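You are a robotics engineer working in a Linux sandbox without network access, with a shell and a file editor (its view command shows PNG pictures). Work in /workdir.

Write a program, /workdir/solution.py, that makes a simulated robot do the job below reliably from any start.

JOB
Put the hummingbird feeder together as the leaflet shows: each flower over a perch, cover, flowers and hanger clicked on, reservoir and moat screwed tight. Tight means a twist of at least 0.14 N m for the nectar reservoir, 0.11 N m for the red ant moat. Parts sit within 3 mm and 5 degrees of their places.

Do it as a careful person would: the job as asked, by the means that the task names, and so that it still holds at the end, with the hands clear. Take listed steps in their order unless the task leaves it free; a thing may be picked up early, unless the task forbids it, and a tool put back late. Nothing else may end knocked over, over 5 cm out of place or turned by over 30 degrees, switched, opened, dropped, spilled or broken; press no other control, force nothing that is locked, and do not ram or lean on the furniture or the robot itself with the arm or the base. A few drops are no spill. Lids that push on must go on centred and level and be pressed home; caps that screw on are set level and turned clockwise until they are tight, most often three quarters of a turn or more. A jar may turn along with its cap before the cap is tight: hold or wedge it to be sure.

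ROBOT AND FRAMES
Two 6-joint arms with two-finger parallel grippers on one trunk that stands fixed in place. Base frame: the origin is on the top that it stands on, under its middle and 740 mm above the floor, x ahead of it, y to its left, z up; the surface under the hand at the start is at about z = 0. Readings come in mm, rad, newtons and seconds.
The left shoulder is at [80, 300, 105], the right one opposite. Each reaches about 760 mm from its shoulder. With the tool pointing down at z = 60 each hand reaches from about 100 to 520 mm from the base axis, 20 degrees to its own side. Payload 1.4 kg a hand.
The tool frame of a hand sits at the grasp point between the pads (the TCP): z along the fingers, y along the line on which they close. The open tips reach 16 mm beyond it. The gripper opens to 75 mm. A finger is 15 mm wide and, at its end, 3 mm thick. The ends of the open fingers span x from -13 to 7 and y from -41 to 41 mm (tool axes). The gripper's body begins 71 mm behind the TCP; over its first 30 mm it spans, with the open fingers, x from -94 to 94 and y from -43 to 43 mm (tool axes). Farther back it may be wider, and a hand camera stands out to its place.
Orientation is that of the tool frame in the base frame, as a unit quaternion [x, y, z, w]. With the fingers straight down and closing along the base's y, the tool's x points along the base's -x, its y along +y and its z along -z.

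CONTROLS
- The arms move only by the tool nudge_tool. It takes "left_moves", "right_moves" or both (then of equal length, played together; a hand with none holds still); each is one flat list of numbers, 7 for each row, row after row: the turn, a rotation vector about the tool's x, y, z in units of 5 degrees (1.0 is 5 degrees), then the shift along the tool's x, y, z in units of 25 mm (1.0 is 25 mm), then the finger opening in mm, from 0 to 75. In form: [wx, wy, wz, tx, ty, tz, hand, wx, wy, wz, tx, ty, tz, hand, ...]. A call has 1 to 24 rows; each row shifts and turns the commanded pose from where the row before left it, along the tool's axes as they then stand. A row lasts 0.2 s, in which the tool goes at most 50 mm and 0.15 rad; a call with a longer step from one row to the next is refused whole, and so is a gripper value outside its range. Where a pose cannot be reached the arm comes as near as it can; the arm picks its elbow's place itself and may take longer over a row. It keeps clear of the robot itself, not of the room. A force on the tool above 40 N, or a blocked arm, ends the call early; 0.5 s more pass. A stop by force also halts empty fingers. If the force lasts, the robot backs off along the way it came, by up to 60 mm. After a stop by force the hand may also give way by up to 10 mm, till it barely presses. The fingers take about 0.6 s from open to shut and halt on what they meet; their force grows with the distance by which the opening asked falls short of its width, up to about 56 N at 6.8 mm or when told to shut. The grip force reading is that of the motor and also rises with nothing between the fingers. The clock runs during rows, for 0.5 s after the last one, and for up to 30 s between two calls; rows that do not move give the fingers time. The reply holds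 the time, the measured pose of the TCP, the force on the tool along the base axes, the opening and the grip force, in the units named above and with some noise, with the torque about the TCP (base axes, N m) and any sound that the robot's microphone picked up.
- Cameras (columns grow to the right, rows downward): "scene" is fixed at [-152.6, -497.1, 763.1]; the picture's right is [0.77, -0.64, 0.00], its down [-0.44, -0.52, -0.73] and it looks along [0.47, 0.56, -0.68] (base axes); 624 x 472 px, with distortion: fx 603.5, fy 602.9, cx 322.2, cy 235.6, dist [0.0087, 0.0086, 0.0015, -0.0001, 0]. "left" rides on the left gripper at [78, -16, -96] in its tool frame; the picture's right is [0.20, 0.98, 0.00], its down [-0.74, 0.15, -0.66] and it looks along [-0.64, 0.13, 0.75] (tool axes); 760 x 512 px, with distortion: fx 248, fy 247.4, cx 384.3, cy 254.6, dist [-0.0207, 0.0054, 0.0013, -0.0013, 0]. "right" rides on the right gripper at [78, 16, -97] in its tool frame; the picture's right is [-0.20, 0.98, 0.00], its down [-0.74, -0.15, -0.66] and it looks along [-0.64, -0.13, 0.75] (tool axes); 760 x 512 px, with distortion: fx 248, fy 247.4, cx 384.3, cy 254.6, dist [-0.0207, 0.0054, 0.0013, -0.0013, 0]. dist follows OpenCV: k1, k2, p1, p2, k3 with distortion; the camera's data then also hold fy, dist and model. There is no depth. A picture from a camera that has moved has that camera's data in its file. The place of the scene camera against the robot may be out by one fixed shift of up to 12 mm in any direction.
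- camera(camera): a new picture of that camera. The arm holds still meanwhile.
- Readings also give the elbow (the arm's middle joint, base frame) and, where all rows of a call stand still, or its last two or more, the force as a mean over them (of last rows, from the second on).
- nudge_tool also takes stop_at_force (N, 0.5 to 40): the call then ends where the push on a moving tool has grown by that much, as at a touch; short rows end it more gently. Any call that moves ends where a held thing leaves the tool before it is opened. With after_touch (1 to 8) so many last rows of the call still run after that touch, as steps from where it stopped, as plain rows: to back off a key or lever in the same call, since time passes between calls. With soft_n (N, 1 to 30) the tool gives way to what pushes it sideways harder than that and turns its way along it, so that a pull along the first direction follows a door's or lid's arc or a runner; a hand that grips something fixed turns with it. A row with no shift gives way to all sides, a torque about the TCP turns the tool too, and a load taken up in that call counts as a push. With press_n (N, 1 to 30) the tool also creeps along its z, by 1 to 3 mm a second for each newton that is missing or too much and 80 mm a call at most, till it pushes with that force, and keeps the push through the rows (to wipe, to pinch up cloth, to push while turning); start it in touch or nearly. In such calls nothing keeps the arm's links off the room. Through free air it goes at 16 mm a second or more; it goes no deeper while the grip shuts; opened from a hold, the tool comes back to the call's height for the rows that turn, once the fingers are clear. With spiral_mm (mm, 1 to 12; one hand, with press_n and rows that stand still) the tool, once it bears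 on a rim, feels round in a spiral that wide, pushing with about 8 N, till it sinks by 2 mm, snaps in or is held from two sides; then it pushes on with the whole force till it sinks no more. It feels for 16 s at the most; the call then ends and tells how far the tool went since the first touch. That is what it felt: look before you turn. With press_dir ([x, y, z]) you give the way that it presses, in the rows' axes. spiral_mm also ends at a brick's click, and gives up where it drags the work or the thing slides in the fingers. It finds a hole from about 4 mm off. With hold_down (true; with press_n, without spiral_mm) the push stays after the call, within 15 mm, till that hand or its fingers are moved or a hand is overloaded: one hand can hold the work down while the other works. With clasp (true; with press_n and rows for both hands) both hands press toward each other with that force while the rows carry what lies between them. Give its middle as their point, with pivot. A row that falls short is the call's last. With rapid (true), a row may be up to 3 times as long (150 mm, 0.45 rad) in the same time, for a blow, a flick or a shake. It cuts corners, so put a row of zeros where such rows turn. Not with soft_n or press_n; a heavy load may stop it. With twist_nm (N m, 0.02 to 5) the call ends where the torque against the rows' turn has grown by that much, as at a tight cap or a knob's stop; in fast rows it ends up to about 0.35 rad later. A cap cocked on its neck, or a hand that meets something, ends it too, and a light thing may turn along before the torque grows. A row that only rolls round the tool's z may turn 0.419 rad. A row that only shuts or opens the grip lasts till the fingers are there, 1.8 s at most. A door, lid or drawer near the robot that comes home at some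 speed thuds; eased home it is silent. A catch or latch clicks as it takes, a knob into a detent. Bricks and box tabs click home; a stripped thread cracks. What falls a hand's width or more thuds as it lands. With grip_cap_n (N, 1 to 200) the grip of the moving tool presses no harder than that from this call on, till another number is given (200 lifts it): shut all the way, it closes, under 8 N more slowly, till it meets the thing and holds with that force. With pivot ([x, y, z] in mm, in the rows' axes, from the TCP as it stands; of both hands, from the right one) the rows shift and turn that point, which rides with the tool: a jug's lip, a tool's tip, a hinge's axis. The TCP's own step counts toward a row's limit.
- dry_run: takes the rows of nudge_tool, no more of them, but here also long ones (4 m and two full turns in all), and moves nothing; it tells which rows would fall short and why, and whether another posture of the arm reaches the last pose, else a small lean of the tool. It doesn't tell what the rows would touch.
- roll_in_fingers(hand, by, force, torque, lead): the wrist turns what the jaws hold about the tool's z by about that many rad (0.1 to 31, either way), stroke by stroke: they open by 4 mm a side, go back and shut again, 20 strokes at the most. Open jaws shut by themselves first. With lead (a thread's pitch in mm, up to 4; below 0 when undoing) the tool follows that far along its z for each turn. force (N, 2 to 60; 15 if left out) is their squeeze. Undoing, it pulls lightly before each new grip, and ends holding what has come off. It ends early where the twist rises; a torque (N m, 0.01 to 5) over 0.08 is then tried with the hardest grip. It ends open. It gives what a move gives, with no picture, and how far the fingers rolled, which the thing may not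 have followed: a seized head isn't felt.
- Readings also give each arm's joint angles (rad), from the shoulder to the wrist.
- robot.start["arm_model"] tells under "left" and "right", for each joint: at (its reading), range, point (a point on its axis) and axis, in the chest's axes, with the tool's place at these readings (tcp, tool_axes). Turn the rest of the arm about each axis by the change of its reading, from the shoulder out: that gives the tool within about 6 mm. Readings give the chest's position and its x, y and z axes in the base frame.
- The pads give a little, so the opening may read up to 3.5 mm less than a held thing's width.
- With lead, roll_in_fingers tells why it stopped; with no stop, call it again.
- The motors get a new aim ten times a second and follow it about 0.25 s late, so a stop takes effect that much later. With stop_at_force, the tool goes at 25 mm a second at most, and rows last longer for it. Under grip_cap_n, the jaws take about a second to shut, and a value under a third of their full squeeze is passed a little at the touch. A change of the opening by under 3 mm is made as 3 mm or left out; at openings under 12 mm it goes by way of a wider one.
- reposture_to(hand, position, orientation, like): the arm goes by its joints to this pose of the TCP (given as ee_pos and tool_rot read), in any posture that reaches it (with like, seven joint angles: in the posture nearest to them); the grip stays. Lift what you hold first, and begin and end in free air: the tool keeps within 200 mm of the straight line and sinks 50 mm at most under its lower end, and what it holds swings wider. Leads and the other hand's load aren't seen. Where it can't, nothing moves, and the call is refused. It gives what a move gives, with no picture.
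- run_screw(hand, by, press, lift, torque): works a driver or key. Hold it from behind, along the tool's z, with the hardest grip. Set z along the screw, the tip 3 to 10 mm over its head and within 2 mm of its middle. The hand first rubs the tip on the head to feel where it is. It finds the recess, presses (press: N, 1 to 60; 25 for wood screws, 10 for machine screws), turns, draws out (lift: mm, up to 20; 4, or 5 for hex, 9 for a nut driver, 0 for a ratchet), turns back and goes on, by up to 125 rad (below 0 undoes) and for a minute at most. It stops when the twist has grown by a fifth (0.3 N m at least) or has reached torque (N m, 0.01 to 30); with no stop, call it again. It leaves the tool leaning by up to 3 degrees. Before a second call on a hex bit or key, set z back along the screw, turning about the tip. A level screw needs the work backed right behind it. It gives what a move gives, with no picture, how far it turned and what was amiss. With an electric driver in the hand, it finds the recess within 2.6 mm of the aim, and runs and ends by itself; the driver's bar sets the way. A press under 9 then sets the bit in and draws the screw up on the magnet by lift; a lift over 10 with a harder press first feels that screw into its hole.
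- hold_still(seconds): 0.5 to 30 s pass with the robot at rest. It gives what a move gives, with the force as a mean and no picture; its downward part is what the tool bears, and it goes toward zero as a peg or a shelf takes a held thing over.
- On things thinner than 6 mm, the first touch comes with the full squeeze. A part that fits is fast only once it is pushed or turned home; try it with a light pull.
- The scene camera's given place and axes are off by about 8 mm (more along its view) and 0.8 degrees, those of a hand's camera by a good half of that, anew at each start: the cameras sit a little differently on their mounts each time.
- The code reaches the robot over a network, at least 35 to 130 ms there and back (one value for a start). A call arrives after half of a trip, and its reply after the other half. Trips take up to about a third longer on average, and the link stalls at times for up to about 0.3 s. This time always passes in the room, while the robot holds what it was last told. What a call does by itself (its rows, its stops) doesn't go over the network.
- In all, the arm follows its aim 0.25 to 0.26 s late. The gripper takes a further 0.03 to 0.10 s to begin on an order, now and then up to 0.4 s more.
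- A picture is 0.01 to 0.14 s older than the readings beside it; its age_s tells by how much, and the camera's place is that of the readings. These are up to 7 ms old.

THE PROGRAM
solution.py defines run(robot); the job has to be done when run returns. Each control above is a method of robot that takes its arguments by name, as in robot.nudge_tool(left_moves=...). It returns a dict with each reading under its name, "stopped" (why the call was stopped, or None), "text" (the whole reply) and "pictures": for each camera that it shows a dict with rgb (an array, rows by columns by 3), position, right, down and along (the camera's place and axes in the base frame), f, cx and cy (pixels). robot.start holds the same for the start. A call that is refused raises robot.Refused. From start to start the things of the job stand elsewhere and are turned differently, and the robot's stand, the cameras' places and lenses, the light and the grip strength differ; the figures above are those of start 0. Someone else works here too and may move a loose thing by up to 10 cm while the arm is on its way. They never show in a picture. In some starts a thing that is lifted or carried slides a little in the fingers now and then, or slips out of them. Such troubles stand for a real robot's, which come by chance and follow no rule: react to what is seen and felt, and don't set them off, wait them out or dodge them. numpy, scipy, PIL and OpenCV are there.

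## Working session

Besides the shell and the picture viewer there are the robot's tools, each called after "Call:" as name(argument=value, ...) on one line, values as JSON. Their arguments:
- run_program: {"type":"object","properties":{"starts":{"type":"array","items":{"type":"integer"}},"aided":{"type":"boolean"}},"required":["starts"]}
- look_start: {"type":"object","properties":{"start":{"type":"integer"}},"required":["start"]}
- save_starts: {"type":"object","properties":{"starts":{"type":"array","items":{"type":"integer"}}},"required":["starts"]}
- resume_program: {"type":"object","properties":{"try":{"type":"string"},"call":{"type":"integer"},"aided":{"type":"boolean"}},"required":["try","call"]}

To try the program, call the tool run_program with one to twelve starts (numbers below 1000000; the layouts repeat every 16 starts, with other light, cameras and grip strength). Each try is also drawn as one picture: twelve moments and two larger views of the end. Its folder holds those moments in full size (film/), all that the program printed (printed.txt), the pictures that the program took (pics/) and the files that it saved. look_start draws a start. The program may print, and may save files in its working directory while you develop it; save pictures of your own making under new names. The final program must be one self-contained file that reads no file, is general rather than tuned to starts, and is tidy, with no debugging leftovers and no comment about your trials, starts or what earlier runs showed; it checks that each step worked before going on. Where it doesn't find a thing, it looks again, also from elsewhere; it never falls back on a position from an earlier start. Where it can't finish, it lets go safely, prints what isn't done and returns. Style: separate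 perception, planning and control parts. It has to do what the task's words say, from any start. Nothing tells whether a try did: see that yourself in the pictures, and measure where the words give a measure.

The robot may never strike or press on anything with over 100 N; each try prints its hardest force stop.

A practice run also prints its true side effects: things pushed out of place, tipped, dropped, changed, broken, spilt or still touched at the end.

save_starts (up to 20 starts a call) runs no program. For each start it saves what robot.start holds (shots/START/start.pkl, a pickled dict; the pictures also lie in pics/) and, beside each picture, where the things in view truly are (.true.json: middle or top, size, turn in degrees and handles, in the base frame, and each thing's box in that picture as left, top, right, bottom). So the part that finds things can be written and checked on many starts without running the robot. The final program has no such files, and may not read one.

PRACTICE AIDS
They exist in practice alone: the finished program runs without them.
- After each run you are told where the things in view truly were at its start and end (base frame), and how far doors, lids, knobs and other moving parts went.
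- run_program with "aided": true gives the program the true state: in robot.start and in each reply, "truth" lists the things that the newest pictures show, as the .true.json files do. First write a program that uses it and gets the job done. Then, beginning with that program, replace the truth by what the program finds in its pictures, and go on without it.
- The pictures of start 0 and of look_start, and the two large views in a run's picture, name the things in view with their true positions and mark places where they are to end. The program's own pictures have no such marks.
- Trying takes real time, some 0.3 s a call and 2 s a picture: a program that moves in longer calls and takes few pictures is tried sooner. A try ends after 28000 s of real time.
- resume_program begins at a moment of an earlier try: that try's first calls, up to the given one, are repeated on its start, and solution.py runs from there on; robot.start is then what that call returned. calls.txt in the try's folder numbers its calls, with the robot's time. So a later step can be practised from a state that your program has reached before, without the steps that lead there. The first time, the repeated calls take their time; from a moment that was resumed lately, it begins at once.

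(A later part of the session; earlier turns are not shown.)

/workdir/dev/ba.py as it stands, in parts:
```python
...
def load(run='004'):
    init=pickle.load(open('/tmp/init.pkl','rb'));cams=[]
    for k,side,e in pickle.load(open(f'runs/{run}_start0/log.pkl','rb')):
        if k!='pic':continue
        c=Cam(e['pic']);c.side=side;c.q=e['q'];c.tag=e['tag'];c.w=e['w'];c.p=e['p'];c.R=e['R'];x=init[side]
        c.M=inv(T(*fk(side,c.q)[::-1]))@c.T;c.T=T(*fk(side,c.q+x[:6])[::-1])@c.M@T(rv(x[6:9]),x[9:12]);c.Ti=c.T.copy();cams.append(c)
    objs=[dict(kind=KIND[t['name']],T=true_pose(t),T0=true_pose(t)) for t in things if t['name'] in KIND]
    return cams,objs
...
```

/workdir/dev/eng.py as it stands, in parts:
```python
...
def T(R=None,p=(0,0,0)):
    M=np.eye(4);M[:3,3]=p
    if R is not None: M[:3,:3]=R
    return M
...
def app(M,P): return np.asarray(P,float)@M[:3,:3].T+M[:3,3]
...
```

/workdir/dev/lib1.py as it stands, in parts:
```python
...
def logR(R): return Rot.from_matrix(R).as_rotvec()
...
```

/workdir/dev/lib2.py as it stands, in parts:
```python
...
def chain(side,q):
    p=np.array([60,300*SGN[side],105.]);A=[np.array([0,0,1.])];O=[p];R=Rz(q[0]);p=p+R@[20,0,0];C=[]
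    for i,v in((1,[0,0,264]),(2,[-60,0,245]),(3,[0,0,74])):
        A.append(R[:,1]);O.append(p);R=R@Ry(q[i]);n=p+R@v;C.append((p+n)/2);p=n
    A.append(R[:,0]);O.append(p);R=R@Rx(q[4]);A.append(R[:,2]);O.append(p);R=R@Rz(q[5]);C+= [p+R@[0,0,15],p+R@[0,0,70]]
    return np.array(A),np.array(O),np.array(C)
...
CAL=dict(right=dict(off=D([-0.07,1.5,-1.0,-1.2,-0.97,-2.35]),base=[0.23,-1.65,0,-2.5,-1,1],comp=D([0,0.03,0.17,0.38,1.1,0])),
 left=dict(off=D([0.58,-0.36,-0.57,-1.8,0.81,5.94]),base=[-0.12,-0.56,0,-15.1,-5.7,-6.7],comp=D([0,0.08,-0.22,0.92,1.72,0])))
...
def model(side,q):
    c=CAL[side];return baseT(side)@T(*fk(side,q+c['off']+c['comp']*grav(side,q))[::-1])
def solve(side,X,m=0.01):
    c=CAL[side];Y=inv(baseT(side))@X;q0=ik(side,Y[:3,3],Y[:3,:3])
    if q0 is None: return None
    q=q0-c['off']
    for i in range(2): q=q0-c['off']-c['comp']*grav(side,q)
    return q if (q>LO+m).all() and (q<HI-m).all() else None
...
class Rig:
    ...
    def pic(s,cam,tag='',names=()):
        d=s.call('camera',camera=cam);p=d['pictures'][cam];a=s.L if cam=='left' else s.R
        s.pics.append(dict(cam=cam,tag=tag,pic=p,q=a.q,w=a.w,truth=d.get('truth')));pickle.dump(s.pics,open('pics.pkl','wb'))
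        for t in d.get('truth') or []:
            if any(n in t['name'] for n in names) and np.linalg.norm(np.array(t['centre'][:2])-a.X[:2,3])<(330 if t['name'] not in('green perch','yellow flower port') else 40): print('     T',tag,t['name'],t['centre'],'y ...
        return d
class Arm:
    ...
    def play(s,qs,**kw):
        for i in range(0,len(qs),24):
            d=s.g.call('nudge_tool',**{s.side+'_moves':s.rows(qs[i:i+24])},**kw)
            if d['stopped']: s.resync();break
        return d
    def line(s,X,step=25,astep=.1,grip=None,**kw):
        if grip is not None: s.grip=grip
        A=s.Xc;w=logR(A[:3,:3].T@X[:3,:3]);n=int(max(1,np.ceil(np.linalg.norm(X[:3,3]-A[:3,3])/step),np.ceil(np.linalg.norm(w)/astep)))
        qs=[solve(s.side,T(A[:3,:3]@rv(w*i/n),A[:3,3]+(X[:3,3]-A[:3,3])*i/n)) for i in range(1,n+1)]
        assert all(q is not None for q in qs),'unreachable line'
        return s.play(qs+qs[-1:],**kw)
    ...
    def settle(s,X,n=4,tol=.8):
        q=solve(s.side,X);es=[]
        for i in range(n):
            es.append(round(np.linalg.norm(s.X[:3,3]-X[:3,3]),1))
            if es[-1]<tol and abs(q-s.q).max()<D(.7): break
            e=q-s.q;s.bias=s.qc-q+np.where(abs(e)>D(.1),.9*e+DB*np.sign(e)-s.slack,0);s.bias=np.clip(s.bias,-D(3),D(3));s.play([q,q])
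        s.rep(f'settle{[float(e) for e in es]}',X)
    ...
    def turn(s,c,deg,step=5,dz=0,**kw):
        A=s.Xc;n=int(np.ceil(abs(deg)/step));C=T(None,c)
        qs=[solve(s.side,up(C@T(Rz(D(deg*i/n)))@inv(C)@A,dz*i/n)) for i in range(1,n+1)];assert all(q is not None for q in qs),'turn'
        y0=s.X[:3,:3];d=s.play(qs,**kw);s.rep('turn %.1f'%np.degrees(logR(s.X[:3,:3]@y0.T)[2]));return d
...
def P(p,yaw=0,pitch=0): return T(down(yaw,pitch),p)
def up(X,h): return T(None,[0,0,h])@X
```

Call:
resume_program(try="031_start0", call=580, aided=true)

```text
start 0: the program ran to its end; ended at 888 s after 39 calls; force stops 0; side effects: hb hook is still touched; picture: runs/034_start0/film.png
truly, at the start (base frame, mm): feeder basin middle [250.0, 21.0, 13.0], turned -64.0 degrees; white baffle ring middle [422.0, 457.0, 9.0], turned -120.0 degrees; green perch middle [169.0, 316.0, 10.0], turned 160.0 degrees; green perch middle [328.0, 389.0, 10.0], turned 97.0 degrees; green perch middle [349.0, -336.0, 10.0], turned 141.0 degrees; green perch middle [431.0, 35.0, 10.0], turned -166.0 degrees; feeder cover middle [364.0, 266.0, 15.0], turned -87.0 degrees; yellow flower port middle [219.0, 187.0, 11.0], turned -86.0 degrees; yellow flower port middle [216.0, -201.0, 11.0], turned -122.0 degrees; yellow flower port middle [419.0, 105.0, 11.0], turned -137.0 degrees; yellow flower port middle [360.0, -244.0, 11.0], turned -26.0 degrees; nectar reservoir middle [155.0, -69.0, 29.0], turned -58.0 degrees; red ant moat middle [445.0, -286.0, 20.0], turned -120.0 degrees; hanger middle [447.0, -42.0, 8.0], turned 2.0 degrees; drying block middle [410.0, -150.0, 13.0], turned -90.0 degrees; leaflet middle [614.0, 20.0, 133.0], turned -90.0 degrees
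truly, at the end (base frame, mm): feeder basin middle [222.0, 63.0, 13.0], turned -178.0 degrees; white baffle ring middle [222.0, 63.0, 13.0], turned 55.0 degrees; green perch middle [169.0, 316.0, 10.0], turned 160.0 degrees; green perch middle [156.0, -9.0, 15.0], turned -127.0 degrees; green perch middle [349.0, -336.0, 10.0], turned 141.0 degrees; green perch middle [431.0, 35.0, 10.0], turned -166.0 degrees; feeder cover middle [220.0, 59.0, 41.0], turned 96.0 degrees; yellow flower port middle [131.0, 24.0, 11.0], turned 46.0 degrees; yellow flower port middle [216.0, -201.0, 11.0], turned -122.0 degrees; yellow flower port middle [419.0, 105.0, 11.0], turned -137.0 degrees; yellow flower port middle [360.0, -244.0, 11.0], turned -26.0 degrees; nectar reservoir middle [220.0, 59.0, 114.0], turned 139.0 degrees; red ant moat middle [220.0, 60.0, 197.0], turned 79.0 degrees; hanger middle [220.0, 61.0, 237.0], turned 154.0 degrees; drying block middle [410.0, -150.0, 13.0], turned -90.0 degrees; leaflet middle [614.0, 20.0, 133.0], turned -90.0 degrees
6 220. ] err [ 1.4  1.1 -1. ] [ 0.8 -0.6  0.5] F [ 1.1  0.2 11.7] M [-0.17  0.12 -0.04] w 15.4 27.1
     T down feeder cover [221.0, 63.0, 35.0] yaw 96.0 tilt 0 [20.0, 50.0]
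     T down hanger [220.0, 63.0, 230.0] yaw 154.0 tilt 1 [198.0, 262.0]
[23] l ff 17 p [223.2  65.5 219.2] err [ 1.2  2.  -1.8] [ 1.2 -0.5  0.5] F [ 0.2  0.9 11. ] M [-0.2   0.1   0.01] w 15.4 27.5
     T down feeder cover [221.0, 63.0, 35.0] yaw 96.0 tilt 0 [20.0, 50.0]
     T down hanger [220.0, 63.0, 230.0] yaw 154.0 tilt 1 [198.0, 262.0]
[25] l ff 20 p [222.1  65.9 219.1] err [ 0.1  2.4 -1.9] [ 1.4 -0.6  0.4] F [ 1.6 -0.3 15.6] M [-0.16  0.11 -0.03] w 15.4 26.9
     T down feeder cover [221.0, 63.0, 35.0] yaw 96.0 tilt 0 [20.0, 50.0]
     T down hanger [220.0, 63.0, 230.0] yaw 154.0 tilt 1 [198.0, 262.0]
[27] l ff 23 p [222.6  66.8 218.2] err [ 0.6  3.3 -2.8] [ 1.7 -0.5  0.5] F [ 0.6 -0.9 19.3] M [-0.1   0.06  0.  ] w 15.4 27.0
     T down feeder cover [221.0, 64.0, 34.0] yaw 96.0 tilt 0 [19.0, 49.0]
     T down hanger [220.0, 63.0, 230.0] yaw 154.0 tilt 1 [198.0, 261.0]
[29] l ff 26 p [223.5  67.7 217. ] err [ 1.5  4.2 -4. ] [ 2.1 -0.4  0.7] F [ 0.8 -1.5 18.7] M [-0.13  0.05  0.03] w 15.4 27.1
     T down feeder cover [221.0, 64.0, 34.0] yaw 96.0 tilt 1 [19.0, 49.0]
     T down hanger [219.0, 64.0, 229.0] yaw 154.0 tilt 1 [198.0, 261.0]
[31] l ff 29 p [222.2  66.7 216.3] err [ 0.2  3.2 -4.7] [ 2.6 -0.3  0.5] F [ 2.1 -0.4 18.7] M [-0.21  0.07 -0.02] w 15.4 27.7
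     T down feeder cover [221.0, 64.0, 34.0] yaw 96.0 tilt 1 [19.0, 50.0]
     T down hanger [219.0, 64.0, 230.0] yaw 154.0 tilt 1 [198.0, 261.0]
[33] l ff 32 p [222.9  69.4 215.8] err [ 0.9  5.9 -5.2] [ 2.8 -0.2  0.8] F [ 2.9 -1.8 21.4] M [-0.15  0.12  0.03] w 15.4 26.4
     T down feeder cover [221.0, 64.0, 34.0] yaw 96.0 tilt 1 [19.0, 50.0]
     T down hanger [219.0, 65.0, 230.0] yaw 154.0 tilt 1 [198.0, 261.0]
[35] l ff 35 p [222.2  69.7 215.2] err [ 0.2  6.2 -5.8] [ 3.2 -0.2  0.6] F [ 3.8 -2.2 20.9] M [-0.14  0.12 -0.03] w 15.4 27.2
     T down feeder cover [221.0, 64.0, 34.0] yaw 96.0 tilt 1 [19.0, 50.0]
     T down hanger [219.0, 65.0, 230.0] yaw 154.0 tilt 1 [198.0, 261.0]
[37] l released p [223.6  63.7 220.3] err [ 1.6  0.2 -0.7] [ 1.  -0.7  0.9] F [ 0.9 -0.1 -0.4] M [ 0.09  0.02 -0.05] w 15.4 27.5
     T lift feeder basin [222.0, 63.0, 13.0] yaw -178.0 tilt 0 [0.0, 26.0]
     T lift feeder cover [220.0, 59.0, 41.0] yaw 96.0 tilt 1 [26.0, 57.0]
     T lift hanger [220.0, 61.0, 237.0] yaw 154.0 tilt 1 [205.0, 269.0]
```

```bash
cd /workdir; cat >> dev/lib2.py <<'E'
K=np.array([350,350,350,11,11,11.])
def tq(side,q,p,F):
    A,O,C=chain(side,q);return np.array([a@np.cross((p-o)/1000,F) for a,o in zip(A,O)])
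def push(s,X,f,f0,ahead=0,rows=4):
    """hold orientation of X, zero lateral force, f down"""
    c=CAL[s.side]['comp'];p=X[:3,3]+X[:3,2]*ahead
    t0=tq(s.side,s.q,p,[0,0,-f0]);t1=tq(s.side,s.q,p,[0,0,-f])
    now=model(s.side,s.q-c*t0);Y=T(X[:3,:3],app(now,[0,0,ahead])-X[:3,2]*ahead)
    q=solve(s.side,Y)+t1*(c+1/K);s.bias=np.zeros(6);q0=s.qc
    d=s.play([q0+(q-q0)*k/rows for k in range(1,rows+1)]+[q,q,q]);now=model(s.side,s.q-c*t1)
    print('   push',f,'p',now[:3,3].round(1),'rot',np.degrees(logR(now[:3,:3]@X[:3,:3].T)).round(1),'F',d.get(s.side+'_mean force'),'M',s.M);return d
E
cat > solution.py <<'E'
import sys;sys.path.insert(0,'/workdir/dev')
from lib2 import *
def run(robot):
    g=Rig(robot,('034_start0',14));L,R=g.L,g.R;g.n=594
    X=L.Xc;f0=0
    for f in(5,10,15,20,23,26,29,32,35):
        d=push(L,X,f,f0,8);f0=f
        if d.get('heard') or d['stopped']: break
    g.pic('left','down',['hanger','cover'])
    push(L,X,0,f,8,6);L.line(up(L.Xc,6),2);g.pic('left','lift',['hanger','basin','cover'])
E
grep MARK runs/034_start0/printed.txt; sed -n '592,596p' runs/034_start0/calls.txt | cut -c1-150;  grep -n "" runs/034_start0/calls.txt | sed -n '1,3p;14,16p' | cut -c1-150; grep MARK -B6 runs/009_start0/printed.txt | cut -c1-160
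```

```text
== MARK regrip 14
592 864.6 s nudge_tool
593 864.7 s camera
594 865.8 s hold_still
595 867.5 s nudge_tool
596 867.5 s camera
1:1 1.6 s nudge_tool
2:2 4.4 s nudge_tool
3:3 5.4 s nudge_tool
14:14 14.4 s camera
15:15 15.3 s nudge_tool
16:16 16.1 s nudge_tool
[40] l settle1 p [366.8 265.6  49.8] err [ 2.8 -0.4 -1.2] [-0.2 -0.5  0. ] F [-2.9 -0.4 -0.9] M [ 0.01 -0.04  0.03] w 59.9 0.3
[43] l settle1 p [367.  264.9  30. ] err [ 3.  -1.1 -1. ] [ 0.  -0.6 -0.4] F [-0.4  1.  -1.7] M [-0.07 -0.01 -0.05] w 59.9 0.0
[44] l hand p [367.  264.9  30. ]  F [-0.3  0.3 -0.7] M [-0.01  0.01  0.  ] w 36.4 55.6
[51] l settle3 p [247.7  73.7  65.9] err [ 0.7 -0.3 -0.1] [-0.  -0.1 -0.1] F [-1.1  1.3 -2.1] M [ 0.   -0.01 -0.02] w 36.4 55.5
     T over feeder basin [247.0, 74.0, 13.0] yaw -63.0 tilt 0 [0.0, 26.0]
     T over feeder cover [248.0, 76.0, 50.0] yaw -153.0 tilt 0 [35.0, 65.0]
== MARK over 53
--
[59] l h-6 p [246.6  74.2  50.9] err [-0.4  0.2  5.9] [-0.2 -0.2 -0.3] F [ 1.7 -3.7 10.9] M [-0.09  0.05  0.01] w 36.4 55.3
[60] l h-9 p [247.2  74.4  50.2] err [0.2 0.4 8.2] [-0.4 -0.4 -0.1] F [ 2.3 -4.5 19.6] M [ 0.07  0.34 -0.06] w 36.4 55.7
[61] l h-12 p [246.   76.3  48.2] err [-1.   2.3  9.2] [-0.  -0.2 -0.1] F [ 1.7 -4.6 23.6] M [-0.09  0.25  0.05] w 36.4 55.1
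[62] l h-15 p [246.   76.4  47.3] err [-1.   2.4 11.3] [-0.2 -0.3 -0.3] F [ 2.3 -5.5 28.9] M [ 0.05  0.53 -0.02] w 36.4 55.8
     T in feeder basin [247.0, 74.0, 13.0] yaw -63.0 tilt 0 [0.0, 26.0]
     T in feeder cover [246.0, 77.0, 36.0] yaw -152.0 tilt 2 [18.0, 54.0]
== MARK in 65
--
     T pull feeder cover [247.0, 76.0, 46.0] yaw -152.0 tilt 1 [30.0, 63.0]
[69] l hand p [244.9  77.1  50.9]  F [-0.4 -0.7  0.3] M [ 0.03  0.03 -0.01] w 60.5 0.1
     T rel feeder basin [247.0, 74.0, 13.0] yaw -63.0 tilt 0 [0.0, 26.0]
     T rel feeder cover [244.0, 79.0, 37.0] yaw -151.0 tilt 3 [18.0, 56.0]
     T clear feeder basin [247.0, 74.0, 13.0] yaw -63.0 tilt 0 [0.0, 26.0]
     T clear feeder cover [244.0, 79.0, 37.0] yaw -151.0 tilt 3 [18.0, 56.0]
== MARK cover 74
```

Call:
resume_program(try="034_start0", call=594, aided=true)

```text
start 0: the program ran to its end; ended at 888 s after 13 calls; force stops 0; side effects: hb hook is still touched; picture: runs/035_start0/film.png
truly, at the start (base frame, mm): feeder basin middle [250.0, 21.0, 13.0], turned -64.0 degrees; white baffle ring middle [422.0, 457.0, 9.0], turned -120.0 degrees; green perch middle [169.0, 316.0, 10.0], turned 160.0 degrees; green perch middle [328.0, 389.0, 10.0], turned 97.0 degrees; green perch middle [349.0, -336.0, 10.0], turned 141.0 degrees; green perch middle [431.0, 35.0, 10.0], turned -166.0 degrees; feeder cover middle [364.0, 266.0, 15.0], turned -87.0 degrees; yellow flower port middle [219.0, 187.0, 11.0], turned -86.0 degrees; yellow flower port middle [216.0, -201.0, 11.0], turned -122.0 degrees; yellow flower port middle [419.0, 105.0, 11.0], turned -137.0 degrees; yellow flower port middle [360.0, -244.0, 11.0], turned -26.0 degrees; nectar reservoir middle [155.0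, -69.0, 29.0], turned -58.0 degrees; red ant moat middle [445.0, -286.0, 20.0], turned -120.0 degrees; hanger middle [447.0, -42.0, 8.0], turned 2.0 degrees; drying block middle [410.0, -150.0, 13.0], turned -90.0 degrees; leaflet middle [614.0, 20.0, 133.0], turned -90.0 degrees
truly, at the end (base frame, mm): feeder basin middle [222.0, 63.0, 13.0], turned -178.0 degrees; white baffle ring middle [222.0, 63.0, 13.0], turned 55.0 degrees; green perch middle [169.0, 316.0, 10.0], turned 160.0 degrees; green perch middle [156.0, -9.0, 14.0], turned -127.0 degrees; green perch middle [349.0, -336.0, 10.0], turned 141.0 degrees; green perch middle [431.0, 35.0, 10.0], turned -166.0 degrees; feeder cover middle [221.0, 64.0, 34.0], turned 95.0 degrees; yellow flower port middle [131.0, 24.0, 11.0], turned 46.0 degrees; yellow flower port middle [216.0, -201.0, 11.0], turned -122.0 degrees; yellow flower port middle [419.0, 105.0, 11.0], turned -137.0 degrees; yellow flower port middle [360.0, -244.0, 11.0], turned -26.0 degrees; nectar reservoir middle [221.0, 64.0, 107.0], turned 139.0 degrees; red ant moat middle [222.0, 64.0, 189.0], turned 79.0 degrees; hanger middle [222.0, 63.0, 229.0], turned 154.0 degrees; drying block middle [410.0, -150.0, 13.0], turned -90.0 degrees; leaflet middle [614.0, 20.0, 133.0], turned -90.0 degrees
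   push 5 p [222.6  62.4 219.7] rot [ 0.1 -0.5 -0.2] F [1.84, -0.94, 5.96] M [-0.1   0.09 -0.01]
   push 10 p [222.3  64.2 218.1] rot [ 0.1 -0.7 -0.1] F [1.71, -1.02, 8.82] M [-0.19  0.11  0.  ]
   push 15 p [222.5  66.3 216.5] rot [ 0.2 -0.8  0. ] F [1.18, -1.23, 13.53] M [-0.08  0.13  0.04]
   push 20 p [223.1  68.3 214.6] rot [ 0.4 -0.9  0.1] F [0.86, -0.35, 16.14] M [-0.14  0.13  0.03]
   push 23 p [224.5  69.8 211.4] rot [ 0.5 -0.9  0.2] F [0.43, -2.06, 19.09] M [-0.1   0.06  0.11]
   push 26 p [225.8  70.4 208.7] rot [ 0.4 -0.8  0.2] F [0.26, -3.36, 22.01] M [-0.03  0.08  0.1 ]
   push 29 p [228.2  70.2 207.3] rot [-0.  -1.3  0. ] F [-1.39, -2.5, 29.32] M [-0.12  0.03  0.09]
   push 32 p [229.   70.  206.2] rot [-0.3 -0.9 -0.1] F [-3.07, -1.35, 32.21] M [-0.13  0.02  0.09]
   push 35 p [227.3  69.2 204.4] rot [-0.2 -0.7 -0.6] F [-1.6, -1.14, 33.23] M [-0.24  0.16  0.09]
     T down feeder cover [221.0, 64.0, 34.0] yaw 95.0 tilt 0 [19.0, 48.0]
     T down hanger [222.0, 64.0, 229.0] yaw 154.0 tilt 0 [197.0, 261.0]
   push 0 p [227.3  64.2 214.3] rot [-2.9 -1.7 -0.6] F [-3.49, 3.33, 21.22] M [-0.03  0.12  0.  ]
     T lift feeder basin [222.0, 63.0, 13.0] yaw -178.0 tilt 0 [0.0, 26.0]
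     T lift feeder cover [221.0, 64.0, 34.0] yaw 95.0 tilt 0 [19.0, 48.0]
     T lift hanger [222.0, 63.0, 229.0] yaw 154.0 tilt 0 [197.0, 261.0]
```

```bash
cd /workdir; cat > solution.py <<'E'
import sys;sys.path.insert(0,'/workdir/dev')
from lib2 import *
def run(robot):
    g=Rig(robot,('009_start0',53));L,R=g.L,g.R
    X=P([245.6,72,55],np.degrees(np.arctan2(-L.X[1,0],-L.X[0,0])),0);L.line(X,3);L.settle(X,3);g.pic('left','over',['basin','cover']);L.line(up(X,-4),2);g.pic('left','over',['basin','cover'])
    f0=0
    for f in(3,6,10,13,16,19,22,25,28,31,34):
        d=push(L,X,f,f0,10);f0=f
        if f in(6,16,25):g.pic('left','down',['cover'])
        if d.get('heard') or d['stopped']: break
    g.pic('left','down',['cover'])
    push(L,X,0,f,10,6);L.line(up(L.Xc,6),2);g.pic('left','lift',['basin','cover'])
E
```

```text
(no output)
```

Call:
resume_program(try="009_start0", call=53, aided=true)

```text
start 0: the program ran to its end; ended at 87 s after 20 calls; force stops 0; side effects: hb cover is still touched; picture: runs/036_start0/film.png
truly, at the start (base frame, mm): feeder basin middle [250.0, 21.0, 13.0], turned -64.0 degrees; white baffle ring middle [422.0, 457.0, 9.0], turned -120.0 degrees; green perch middle [169.0, 316.0, 10.0], turned 160.0 degrees; green perch middle [328.0, 389.0, 10.0], turned 97.0 degrees; green perch middle [349.0, -336.0, 10.0], turned 141.0 degrees; green perch middle [431.0, 35.0, 10.0], turned -166.0 degrees; feeder cover middle [364.0, 266.0, 15.0], turned -87.0 degrees; yellow flower port middle [219.0, 187.0, 11.0], turned -86.0 degrees; yellow flower port middle [216.0, -201.0, 11.0], turned -122.0 degrees; yellow flower port middle [419.0, 105.0, 11.0], turned -137.0 degrees; yellow flower port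 middle [360.0, -244.0, 11.0], turned -26.0 degrees; nectar reservoir middle [155.0, -69.0, 29.0], turned -58.0 degrees; red ant moat middle [445.0, -286.0, 20.0], turned -120.0 degrees; hanger middle [447.0, -42.0, 8.0], turned 2.0 degrees; drying block middle [410.0, -150.0, 13.0], turned -90.0 degrees; leaflet middle [614.0, 20.0, 133.0], turned -90.0 degrees
truly, at the end (base frame, mm): feeder basin middle [245.0, 76.0, 14.0], turned -63.0 degrees; white baffle ring middle [245.0, 76.0, 14.0], turned 170.0 degrees; green perch middle [169.0, 316.0, 10.0], turned 160.0 degrees; green perch middle [328.0, 389.0, 10.0], turned 97.0 degrees; green perch middle [349.0, -336.0, 10.0], turned 141.0 degrees; green perch middle [431.0, 35.0, 10.0], turned -166.0 degrees; feeder cover middle [245.0, 76.0, 35.0], turned -152.0 degrees; yellow flower port middle [219.0, 187.0, 11.0], turned -86.0 degrees; yellow flower port middle [419.0, 105.0, 11.0], turned -137.0 degrees; yellow flower port middle [360.0, -244.0, 11.0], turned -26.0 degrees; nectar reservoir middle [155.0, -68.0, 29.0], turned -54.0 degrees; red ant moat middle [445.0, -286.0, 20.0], turned -120.0 degrees; hanger middle [447.0, -42.0, 8.0], turned 2.0 degrees; drying block middle [410.0, -150.0, 13.0], turned -90.0 degrees; leaflet middle [614.0, 20.0, 133.0], turned -90.0 degrees
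[57] l settle[2.8, 0.9, 0.8] p [246.3  72.2  54.8] err [ 0.7  0.2 -0.2] [ 0.1 -0.   0.1] F [ 0.  -0.7 -1.8] M [ 0.03 -0.02 -0.02] w 36.4 55.9
     T over feeder basin [247.0, 74.0, 13.0] yaw -63.0 tilt 0 [0.0, 26.0]
     T over feeder cover [246.0, 75.0, 39.0] yaw -153.0 tilt 1 [24.0, 55.0]
     T over feeder basin [247.0, 74.0, 13.0] yaw -63.0 tilt 0 [0.0, 26.0]
     T over feeder cover [247.0, 74.0, 38.0] yaw -153.0 tilt 0 [23.0, 53.0]
   push 3 p [248.1  71.6  52.6] rot [-0.3 -0.2  0.3] F [-0.93, 1.31, -1.57] M [ 0.01  0.   -0.02]
   push 6 p [248.5  71.9  51.4] rot [0.  0.1 0.3] F [-1.35, 0.88, -0.61] M [ 0.05 -0.04  0.07]
     T down feeder cover [248.0, 73.0, 36.0] yaw -152.0 tilt 0 [21.0, 51.0]
   push 10 p [247.2  73.   49.7] rot [0.2 0.4 0.3] F [-0.56, -0.07, 3.98] M [-0.16 -0.15  0.03]
   push 13 p [246.3  73.3  48.9] rot [0.2 0.3 0.2] F [-0.35, -1.01, 11.18] M [-0.02 -0.09  0.01]
   push 16 p [245.4  74.6  48.2] rot [0.4 0.4 0.3] F [0.39, -1.0, 16.68] M [0.09 0.08 0.  ]
     T down feeder cover [248.0, 73.0, 35.0] yaw -152.0 tilt 0 [20.0, 49.0]
   push 19 p [244.3  75.3  47.4] rot [0.2 0.2 0.2] F [-0.36, -1.01, 19.52] M [ 0.05  0.05 -0.01]
   [69] {'heard': 'snap'}
   push 22 p [243.6  76.2  46.7] rot [0.3 0.3 0.1] F [-0.03, 0.42, 20.87] M [-0.02  0.38 -0.05]
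     T down feeder cover [248.0, 73.0, 34.0] yaw -152.0 tilt 0 [19.0, 48.0]
   push 0 p [247.6  71.1  49. ] rot [-1.4 -0.9 -0.4] F [5.19, -3.44, 8.59] M [-0.04  0.67  0.09]
     T lift feeder basin [245.0, 76.0, 14.0] yaw -63.0 tilt 1 [0.0, 28.0]
     T lift feeder cover [245.0, 76.0, 35.0] yaw -152.0 tilt 1 [19.0, 50.0]
```

```bash
cd /workdir; cat > solution.py <<'E'
import sys;sys.path.insert(0,'/workdir/dev')
from lib2 import *
def run(robot):
    g=Rig(robot,('034_start0',14));L,R=g.L,g.R;g.n=594
    X=L.Xc;L.line(up(X,14),2);g.pic('left','lift',['basin','cover']);L.turn(np.r_[X[:2,3],0],-3,1);L.line(up(L.Xc,-14),1.5);X=L.Xc;g.pic('left','down',['basin','cover']);f0=0
    for f in(5,10,15,20,23,26,29,32):
        d=push(L,X,f,f0,8);f0=f
        if d.get('heard') or d['stopped']: break
    g.pic('left','down',['hanger','cover'])
    L.line(up(X,6),2);g.pic('left','lift',['basin','cover'])
E
```

```text
(no output)
```

Call:
resume_program(try="034_start0", call=594, aided=true)

```text
start 0: the program ran to its end; ended at 896 s after 17 calls; force stops 0; side effects: hb hook is still touched; picture: runs/037_start0/film.png
truly, at the start (base frame, mm): feeder basin middle [250.0, 21.0, 13.0], turned -64.0 degrees; white baffle ring middle [422.0, 457.0, 9.0], turned -120.0 degrees; green perch middle [169.0, 316.0, 10.0], turned 160.0 degrees; green perch middle [328.0, 389.0, 10.0], turned 97.0 degrees; green perch middle [349.0, -336.0, 10.0], turned 141.0 degrees; green perch middle [431.0, 35.0, 10.0], turned -166.0 degrees; feeder cover middle [364.0, 266.0, 15.0], turned -87.0 degrees; yellow flower port middle [219.0, 187.0, 11.0], turned -86.0 degrees; yellow flower port middle [216.0, -201.0, 11.0], turned -122.0 degrees; yellow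 flower port middle [419.0, 105.0, 11.0], turned -137.0 degrees; yellow flower port middle [360.0, -244.0, 11.0], turned -26.0 degrees; nectar reservoir middle [155.0, -69.0, 29.0], turned -58.0 degrees; red ant moat middle [445.0, -286.0, 20.0], turned -120.0 degrees; hanger middle [447.0, -42.0, 8.0], turned 2.0 degrees; drying block middle [410.0, -150.0, 13.0], turned -90.0 degrees; leaflet middle [614.0, 20.0, 133.0], turned -90.0 degrees
truly, at the end (base frame, mm): feeder basin middle [222.0, 64.0, 13.0], turned -178.0 degrees; white baffle ring middle [222.0, 63.0, 13.0], turned 55.0 degrees; green perch middle [169.0, 316.0, 10.0], turned 160.0 degrees; green perch middle [156.0, -9.0, 14.0], turned -127.0 degrees; green perch middle [349.0, -336.0, 10.0], turned 141.0 degrees; green perch middle [431.0, 35.0, 10.0], turned -166.0 degrees; feeder cover middle [219.0, 68.0, 37.0], turned 93.0 degrees; yellow flower port middle [131.0, 24.0, 11.0], turned 46.0 degrees; yellow flower port middle [216.0, -201.0, 11.0], turned -122.0 degrees; yellow flower port middle [419.0, 105.0, 11.0], turned -137.0 degrees; yellow flower port middle [360.0, -244.0, 11.0], turned -26.0 degrees; nectar reservoir middle [216.0, 72.0, 110.0], turned 137.0 degrees; red ant moat middle [213.0, 76.0, 193.0], turned 76.0 degrees; hanger middle [212.0, 77.0, 232.0], turned 152.0 degrees; drying block middle [410.0, -150.0, 13.0], turned -90.0 degrees; leaflet middle [614.0, 20.0, 133.0], turned -90.0 degrees
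     T lift feeder basin [222.0, 63.0, 13.0] yaw -178.0 tilt 0 [0.0, 26.0]
     T lift feeder cover [221.0, 61.0, 48.0] yaw 95.0 tilt 1 [33.0, 64.0]
[597] l turn -1.6 p [223.5  62.7 234. ]  F [ 0.3 -2.3 -0.8] M [-0.02 -0.02  0.03] w 15.4 27.4
     T down feeder basin [222.0, 63.0, 13.0] yaw -178.0 tilt 0 [0.0, 26.0]
     T down feeder cover [220.0, 68.0, 41.0] yaw 93.0 tilt 0 [26.0, 56.0]
   push 5 p [223.9  70.9 224.4] rot [ 0.3 -1.   0.5] F [-0.25, 0.31, 6.99] M [-0.16  0.    0.04]
   push 10 p [221.2  77.5 219.8] rot [ 1.8 -0.  -0.2] F [-0.38, -0.71, 6.51] M [ 0.08 -0.04  0.02]
   push 15 p [221.8  79.3 218.7] rot [ 0.7 -1.1 -0.3] F [-0.58, -2.23, 16.18] M [ 0.16 -0.01 -0.01]
   push 20 p [224.2  79.9 216. ] rot [ 0.5 -1.  -0.5] F [-0.72, -3.39, 18.62] M [ 0.05 -0.03  0.05]
   push 23 p [225.7  81.1 212.4] rot [ 0.6 -0.8 -0.5] F [-0.07, -3.79, 20.68] M [-0.01  0.03  0.06]
   push 26 p [226.6  80.9 210.7] rot [ 0.1 -1.1 -0.5] F [-1.18, -4.24, 27.01] M [-0.03  0.05  0.06]
   push 29 p [228.5  80.7 209.3] rot [ 0.2 -1.1 -0.5] F [-2.32, -3.55, 30.34] M [-0.13 -0.02  0.05]
   push 32 p [229.2  81.  208.6] rot [-0.1 -1.2 -0.7] F [-3.07, -5.0, 36.56] M [-0.08  0.08  0.06]
     T down feeder cover [222.0, 68.0, 37.0] yaw 96.0 tilt 3 [18.0, 55.0]
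     T down hanger [223.0, 78.0, 232.0] yaw 154.0 tilt 3 [199.0, 264.0]
   [610] {'stopped': 'stopped in row 5 (left hand): the held thing left the tool'}
     T lift feeder basin [222.0, 64.0, 13.0] yaw -178.0 tilt 0 [0.0, 26.0]
     T lift feeder cover [219.0, 68.0, 37.0] yaw 93.0 tilt 3 [17.0, 57.0]
```

```bash
cd /workdir; cat > solution.py <<'E'
import sys;sys.path.insert(0,'/workdir/dev')
from lib2 import *
def find(d,name):
    return [t for t in d['truth'] if name in t['name']]
def run(robot):
    g=Rig(robot,('034_start0',14));L,R=g.L,g.R;g.n=594
    X=up(L.Xc,13);L.line(X,2);L.turn(np.r_[X[:2,3],0],-3,1);X=L.Xc
    for dz in(0,-3,-2,-2,-3,-3):
        d=g.pic('left','lift',['cover']);e=np.array([222,63.3,0])-np.r_[find(d,'cover')[0]['centre'][:2],0]
        X=T(None,e*.8+[0,0,dz])@L.X;L.line(X,1.5)
    f0=0
    for f in(5,10,15,20,23,26,29,32):
        d=push(L,X,f,f0,8);f0=f
        if d.get('heard') or d['stopped']: break
    g.pic('left','down',['hanger','cover'])
    L.line(up(X,6),2);g.pic('left','lift',['basin','cover'])
E
```

```text
(no output)
```

Call:
resume_program(try="034_start0", call=594, aided=true)

```text
start 0: the program ran to its end; ended at 902 s after 26 calls; force stops 0; side effects: hb hook is still touched; picture: runs/038_start0/film.png
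truly, at the start (base frame, mm): feeder basin middle [250.0, 21.0, 13.0], turned -64.0 degrees; white baffle ring middle [422.0, 457.0, 9.0], turned -120.0 degrees; green perch middle [169.0, 316.0, 10.0], turned 160.0 degrees; green perch middle [328.0, 389.0, 10.0], turned 97.0 degrees; green perch middle [349.0, -336.0, 10.0], turned 141.0 degrees; green perch middle [431.0, 35.0, 10.0], turned -166.0 degrees; feeder cover middle [364.0, 266.0, 15.0], turned -87.0 degrees; yellow flower port middle [219.0, 187.0, 11.0], turned -86.0 degrees; yellow flower port middle [216.0, -201.0, 11.0], turned -122.0 degrees; yellow flower port middle [419.0, 105.0, 11.0], turned -137.0 degrees; yellow flower port middle [360.0, -244.0, 11.0], turned -26.0 degrees; nectar reservoir middle [155.0, -69.0, 29.0], turned -58.0 degrees; red ant moat middle [445.0, -286.0, 20.0], turned -120.0 degrees; hanger middle [447.0, -42.0, 8.0], turned 2.0 degrees; drying block middle [410.0, -150.0, 13.0], turned -90.0 degrees; leaflet middle [614.0, 20.0, 133.0], turned -90.0 degrees
truly, at the end (base frame, mm): feeder basin middle [221.0, 64.0, 13.0], turned -178.0 degrees; white baffle ring middle [222.0, 63.0, 13.0], turned 55.0 degrees; green perch middle [169.0, 316.0, 10.0], turned 160.0 degrees; green perch middle [156.0, -9.0, 14.0], turned -127.0 degrees; green perch middle [349.0, -336.0, 10.0], turned 141.0 degrees; green perch middle [431.0, 35.0, 10.0], turned -166.0 degrees; feeder cover middle [221.0, 64.0, 36.0], turned 94.0 degrees; yellow flower port middle [131.0, 24.0, 11.0], turned 46.0 degrees; yellow flower port middle [216.0, -201.0, 11.0], turned -122.0 degrees; yellow flower port middle [419.0, 105.0, 11.0], turned -137.0 degrees; yellow flower port middle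 [360.0, -244.0, 11.0], turned -26.0 degrees; nectar reservoir middle [220.0, 64.0, 109.0], turned 138.0 degrees; red ant moat middle [219.0, 64.0, 192.0], turned 77.0 degrees; hanger middle [218.0, 64.0, 231.0], turned 152.0 degrees; drying block middle [410.0, -150.0, 13.0], turned -90.0 degrees; leaflet middle [614.0, 20.0, 133.0], turned -90.0 degrees
[596] l turn -1.7 p [223.3  63.4 233.1]  F [ 0.2 -2.5  0.1] M [-0.04  0.    0.03] w 15.4 27.4
     T lift feeder cover [221.0, 66.0, 47.0] yaw 93.0 tilt 1 [31.0, 64.0]
     T lift feeder cover [221.0, 64.0, 47.0] yaw 94.0 tilt 1 [30.0, 63.0]
     T lift feeder cover [220.0, 65.0, 42.0] yaw 94.0 tilt 1 [26.0, 58.0]
     T lift feeder cover [221.0, 64.0, 39.0] yaw 94.0 tilt 1 [23.0, 55.0]
     T lift feeder cover [221.0, 64.0, 36.0] yaw 94.0 tilt 1 [19.0, 53.0]
     T lift feeder cover [221.0, 63.0, 35.0] yaw 94.0 tilt 1 [19.0, 51.0]
   push 5 p [224.4  60.6 218.8] rot [ 0. -1.  0.] F [-0.3, 1.7, 4.3] M [-0.14  0.06  0.01]
   push 10 p [224.5  62.9 217.7] rot [ 0.1 -0.9  0.1] F [1.17, -0.08, 10.28] M [-0.2   0.1   0.03]
   push 15 p [224.9  66.5 216.6] rot [ 0.5 -0.8  0.3] F [-0.1, -0.59, 12.31] M [-0.13  0.    0.06]
   push 20 p [225.4  68.6 214.1] rot [ 0.5 -0.8 -0. ] F [-0.05, -1.35, 18.8] M [-0.1   0.06  0.08]
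   push 23 p [225.8  70.5 211.6] rot [ 0.4 -0.7 -0.1] F [-0.11, -3.21, 20.07] M [-0.01  0.07  0.11]
   push 26 p [226.5  71.  209.2] rot [ 0.2 -0.8 -0.2] F [0.44, -3.14, 21.63] M [-0.01  0.02  0.05]
   push 29 p [227.5  70.3 207.6] rot [-0.4 -1.1 -0.4] F [0.17, -4.22, 28.04] M [-0.02  0.03  0.12]
   push 32 p [228.2  68.6 205.9] rot [-0.4 -0.9 -0.6] F [-2.51, -4.46, 31.71] M [-0.07 -0.01  0.08]
     T down feeder cover [221.0, 64.0, 34.0] yaw 94.0 tilt 0 [19.0, 48.0]
     T down hanger [221.0, 64.0, 229.0] yaw 152.0 tilt 0 [197.0, 261.0]
     T lift feeder basin [221.0, 64.0, 13.0] yaw -178.0 tilt 0 [0.0, 26.0]
     T lift feeder cover [221.0, 64.0, 36.0] yaw 94.0 tilt 1 [20.0, 52.0]
```

```bash
cd /workdir; export OMP_NUM_THREADS=1; python3 - <<'E'
import json,numpy as np,cv2,glob
ims=[]
for s in range(16):
    seen={}
    for f in sorted(glob.glob(f'shots/{s}/pics/*.true.json')):
        for t in json.load(open(f))['things']: seen[(t['name'],tuple(t['centre']))]=t
    out=[]
    for (n,c),t in seen.items():
        if n in('leaflet','drying block'): continue
        r=min(np.hypot(c[0]-60,c[1]-300),np.hypot(c[0]-60,c[1]+300))
        if r>540 or r<150: out.append(f"{n.split()[-1] if 'flower' not in n else 'flower'} {r:.0f}")
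    odd=[(n,t['tilt']) for (n,c),t in seen.items() if t['tilt']>3 and n not in('hanger','nectar reservoir')]
    print(s,len(seen),out,odd,[(t['tilt']) for (n,c),t in seen.items() if n in('hanger','nectar reservoir')])
    ims.append(cv2.resize(cv2.imread(f'shots/{s}/pics/000_scene.png'),(480,363),interpolation=cv2.INTER_AREA))
cv2.imwrite('/tmp/s.png',np.vstack([np.hstack(ims[i:i+4]) for i in range(0,16,4)]))
E
```

```text
0 16 ['perch 110'] [] [89, 101]
1 16 ['flower 135'] [] [89, 101]
2 16 ['ring 150', 'perch 147', 'flower 116'] [] [90, 101]
3 16 ['moat 574'] [] [90, 101]
4 16 [] [] [90, 101]
5 15 ['perch 100'] [] [89, 101]
6 15 ['ring 117', 'moat 627'] [] [90, 101]
7 16 ['perch 128'] [] [90, 101]
8 16 ['perch 564', 'flower 555', 'moat 621'] [] [90, 101]
9 15 ['hanger 575'] [] [90, 101]
10 16 ['flower 133'] [] [90, 101]
11 16 ['perch 609', 'flower 707', 'flower 544', 'moat 671'] [] [90, 101]
12 16 ['perch 94', 'moat 552'] [] [90, 101]
13 16 ['ring 138', 'moat 594'] [] [90, 101]
14 16 ['flower 559', 'flower 644', 'flower 609', 'moat 680'] [] [90, 101]
15 16 ['perch 92'] [] [90, 101]
```

View /tmp/s.png

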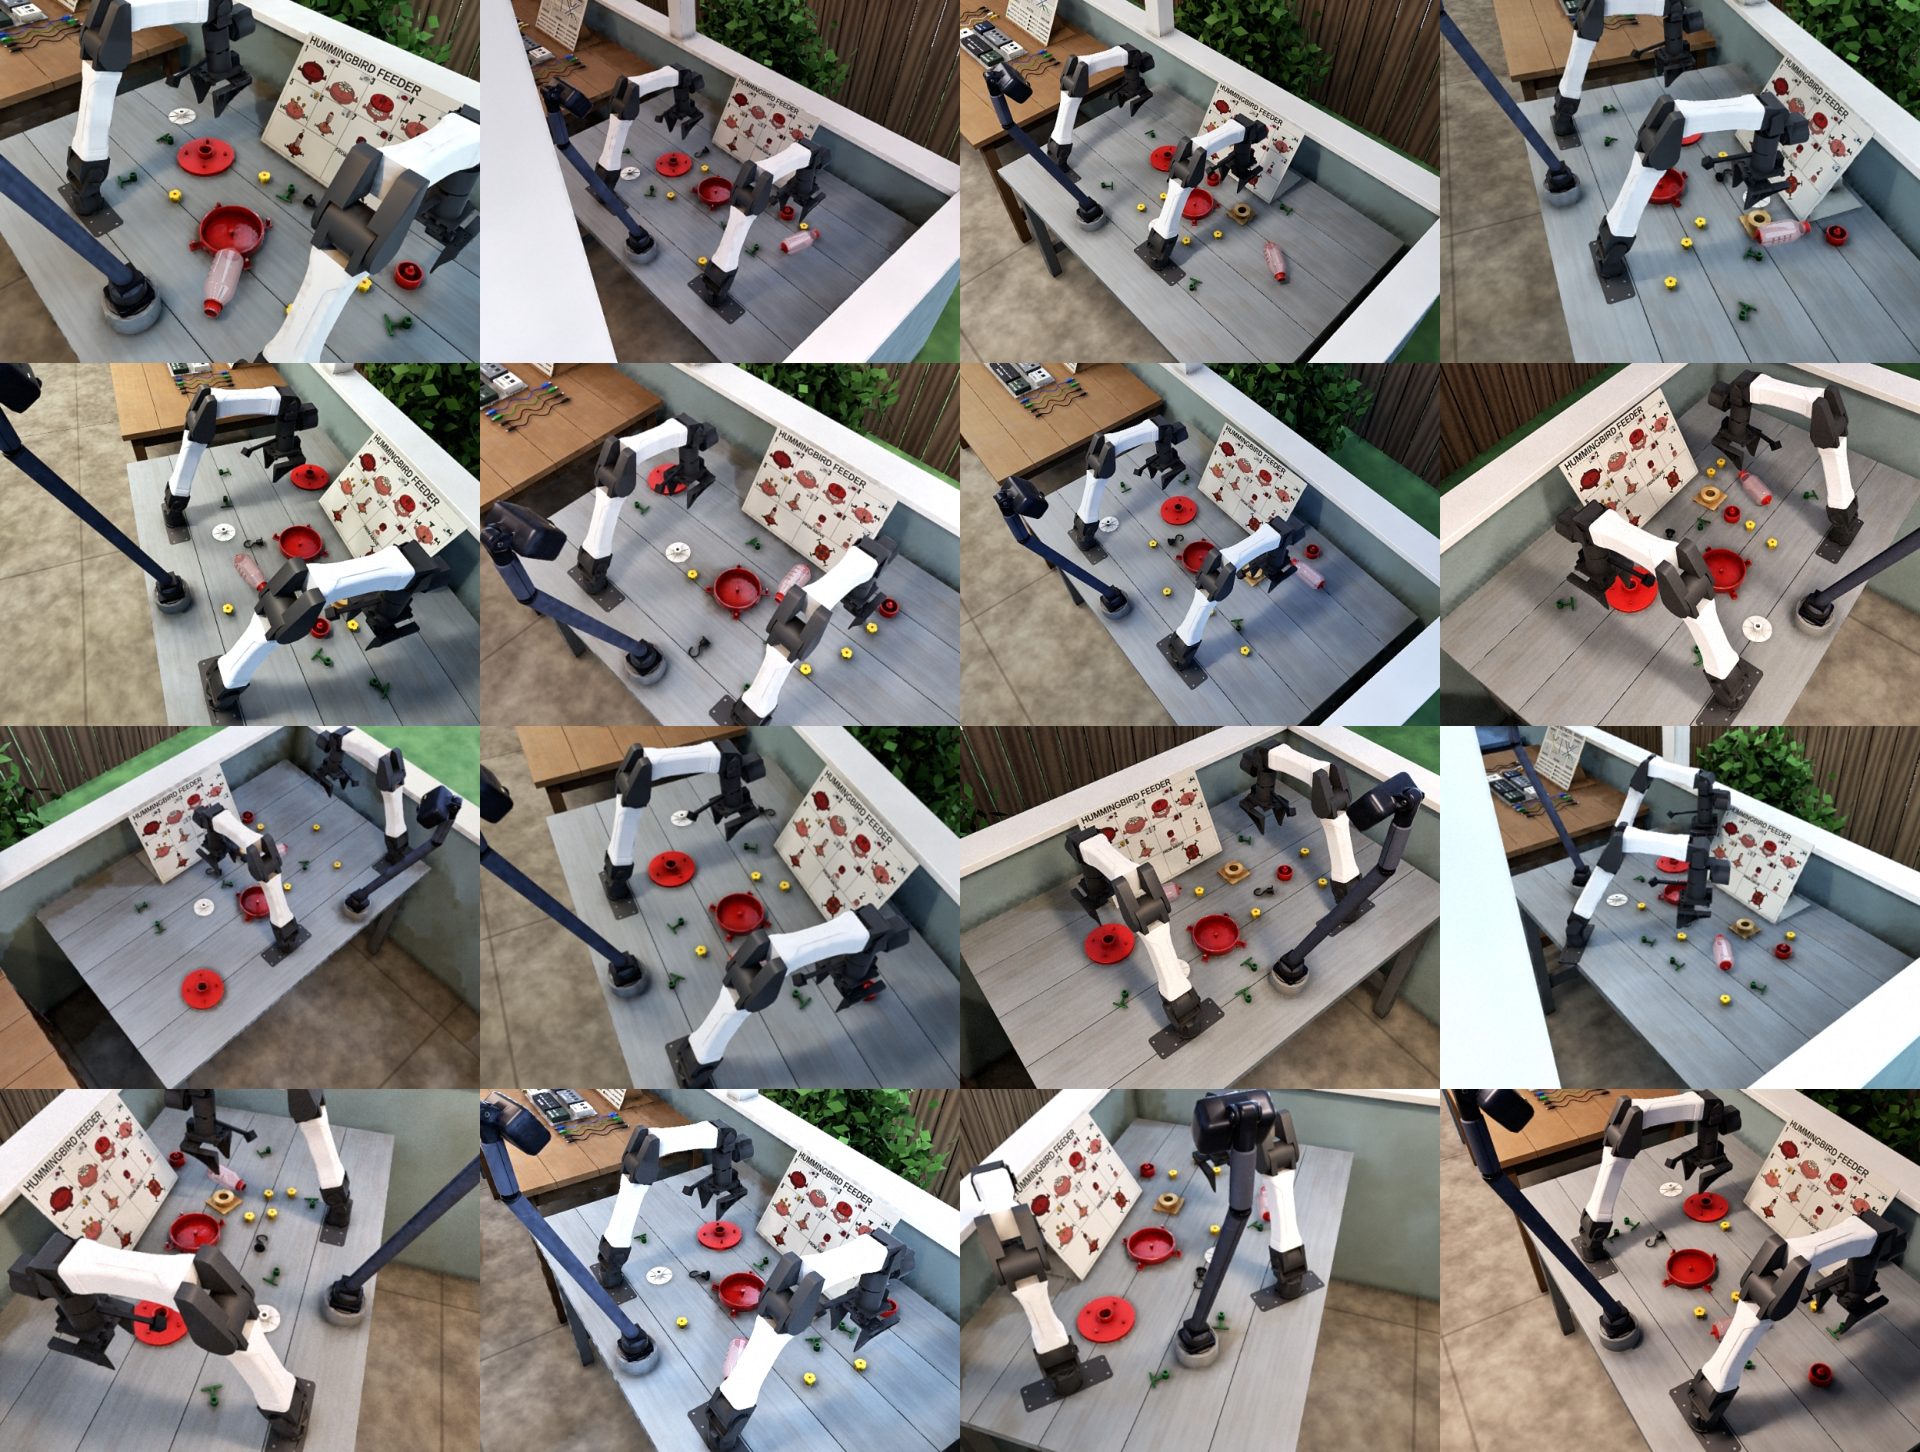

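```bash
cd /workdir; export OMP_NUM_THREADS=1; python3 - <<'E'
import pickle,numpy as np,cv2
acc={}
for side in('left','right'):
    ims=[]
    for s in range(16):
        st=pickle.load(open(f'shots/{s}/start.pkl','rb'));p=st['pictures'][side];ims.append(p['rgb'])
        if s<4: print(side,p['rgb'].shape,p['f'],p['cx'],p['cy'],p['position'],p['along'])
    acc[side]=ims
im=np.hstack([acc['left'][0],acc['right'][0]])[::-1,::-1]
im2=np.hstack([acc['left'][9],acc['right'][13]])[::-1,::-1]
out=np.vstack([im,im2]);out=(255*(out/255.)**.55).astype(np.uint8)
cv2.imwrite('/tmp/s.png',out[...,::-1])
E
```

```text
left (512, 760, 3) 248.0 384.3 254.6 [322.  279.9 226.8] [ 0.6475  0.1304 -0.7509]
left (512, 760, 3) 248.0 384.3 254.6 [321.6 279.6 226.5] [ 0.6472  0.1307 -0.7509]
left (512, 760, 3) 248.0 384.3 254.6 [319.6 280.  216.9] [ 0.6466  0.1312 -0.7515]
left (512, 760, 3) 248.0 384.3 254.6 [319.8 281.5 226. ] [ 0.6493  0.1331 -0.7488]
right (512, 760, 3) 248.0 384.3 254.6 [ 320.  -279.7  227.2] [ 0.6449 -0.1331 -0.7526]
right (512, 760, 3) 248.0 384.3 254.6 [ 320.7 -279.9  227.2] [ 0.6458 -0.1326 -0.7519]
right (512, 760, 3) 248.0 384.3 254.6 [ 321.9 -280.5  227.1] [ 0.6477 -0.1315 -0.7504]
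right (512, 760, 3) 248.0 384.3 254.6 [ 321.4 -281.7  227.1] [ 0.6492 -0.1314 -0.7492]
```

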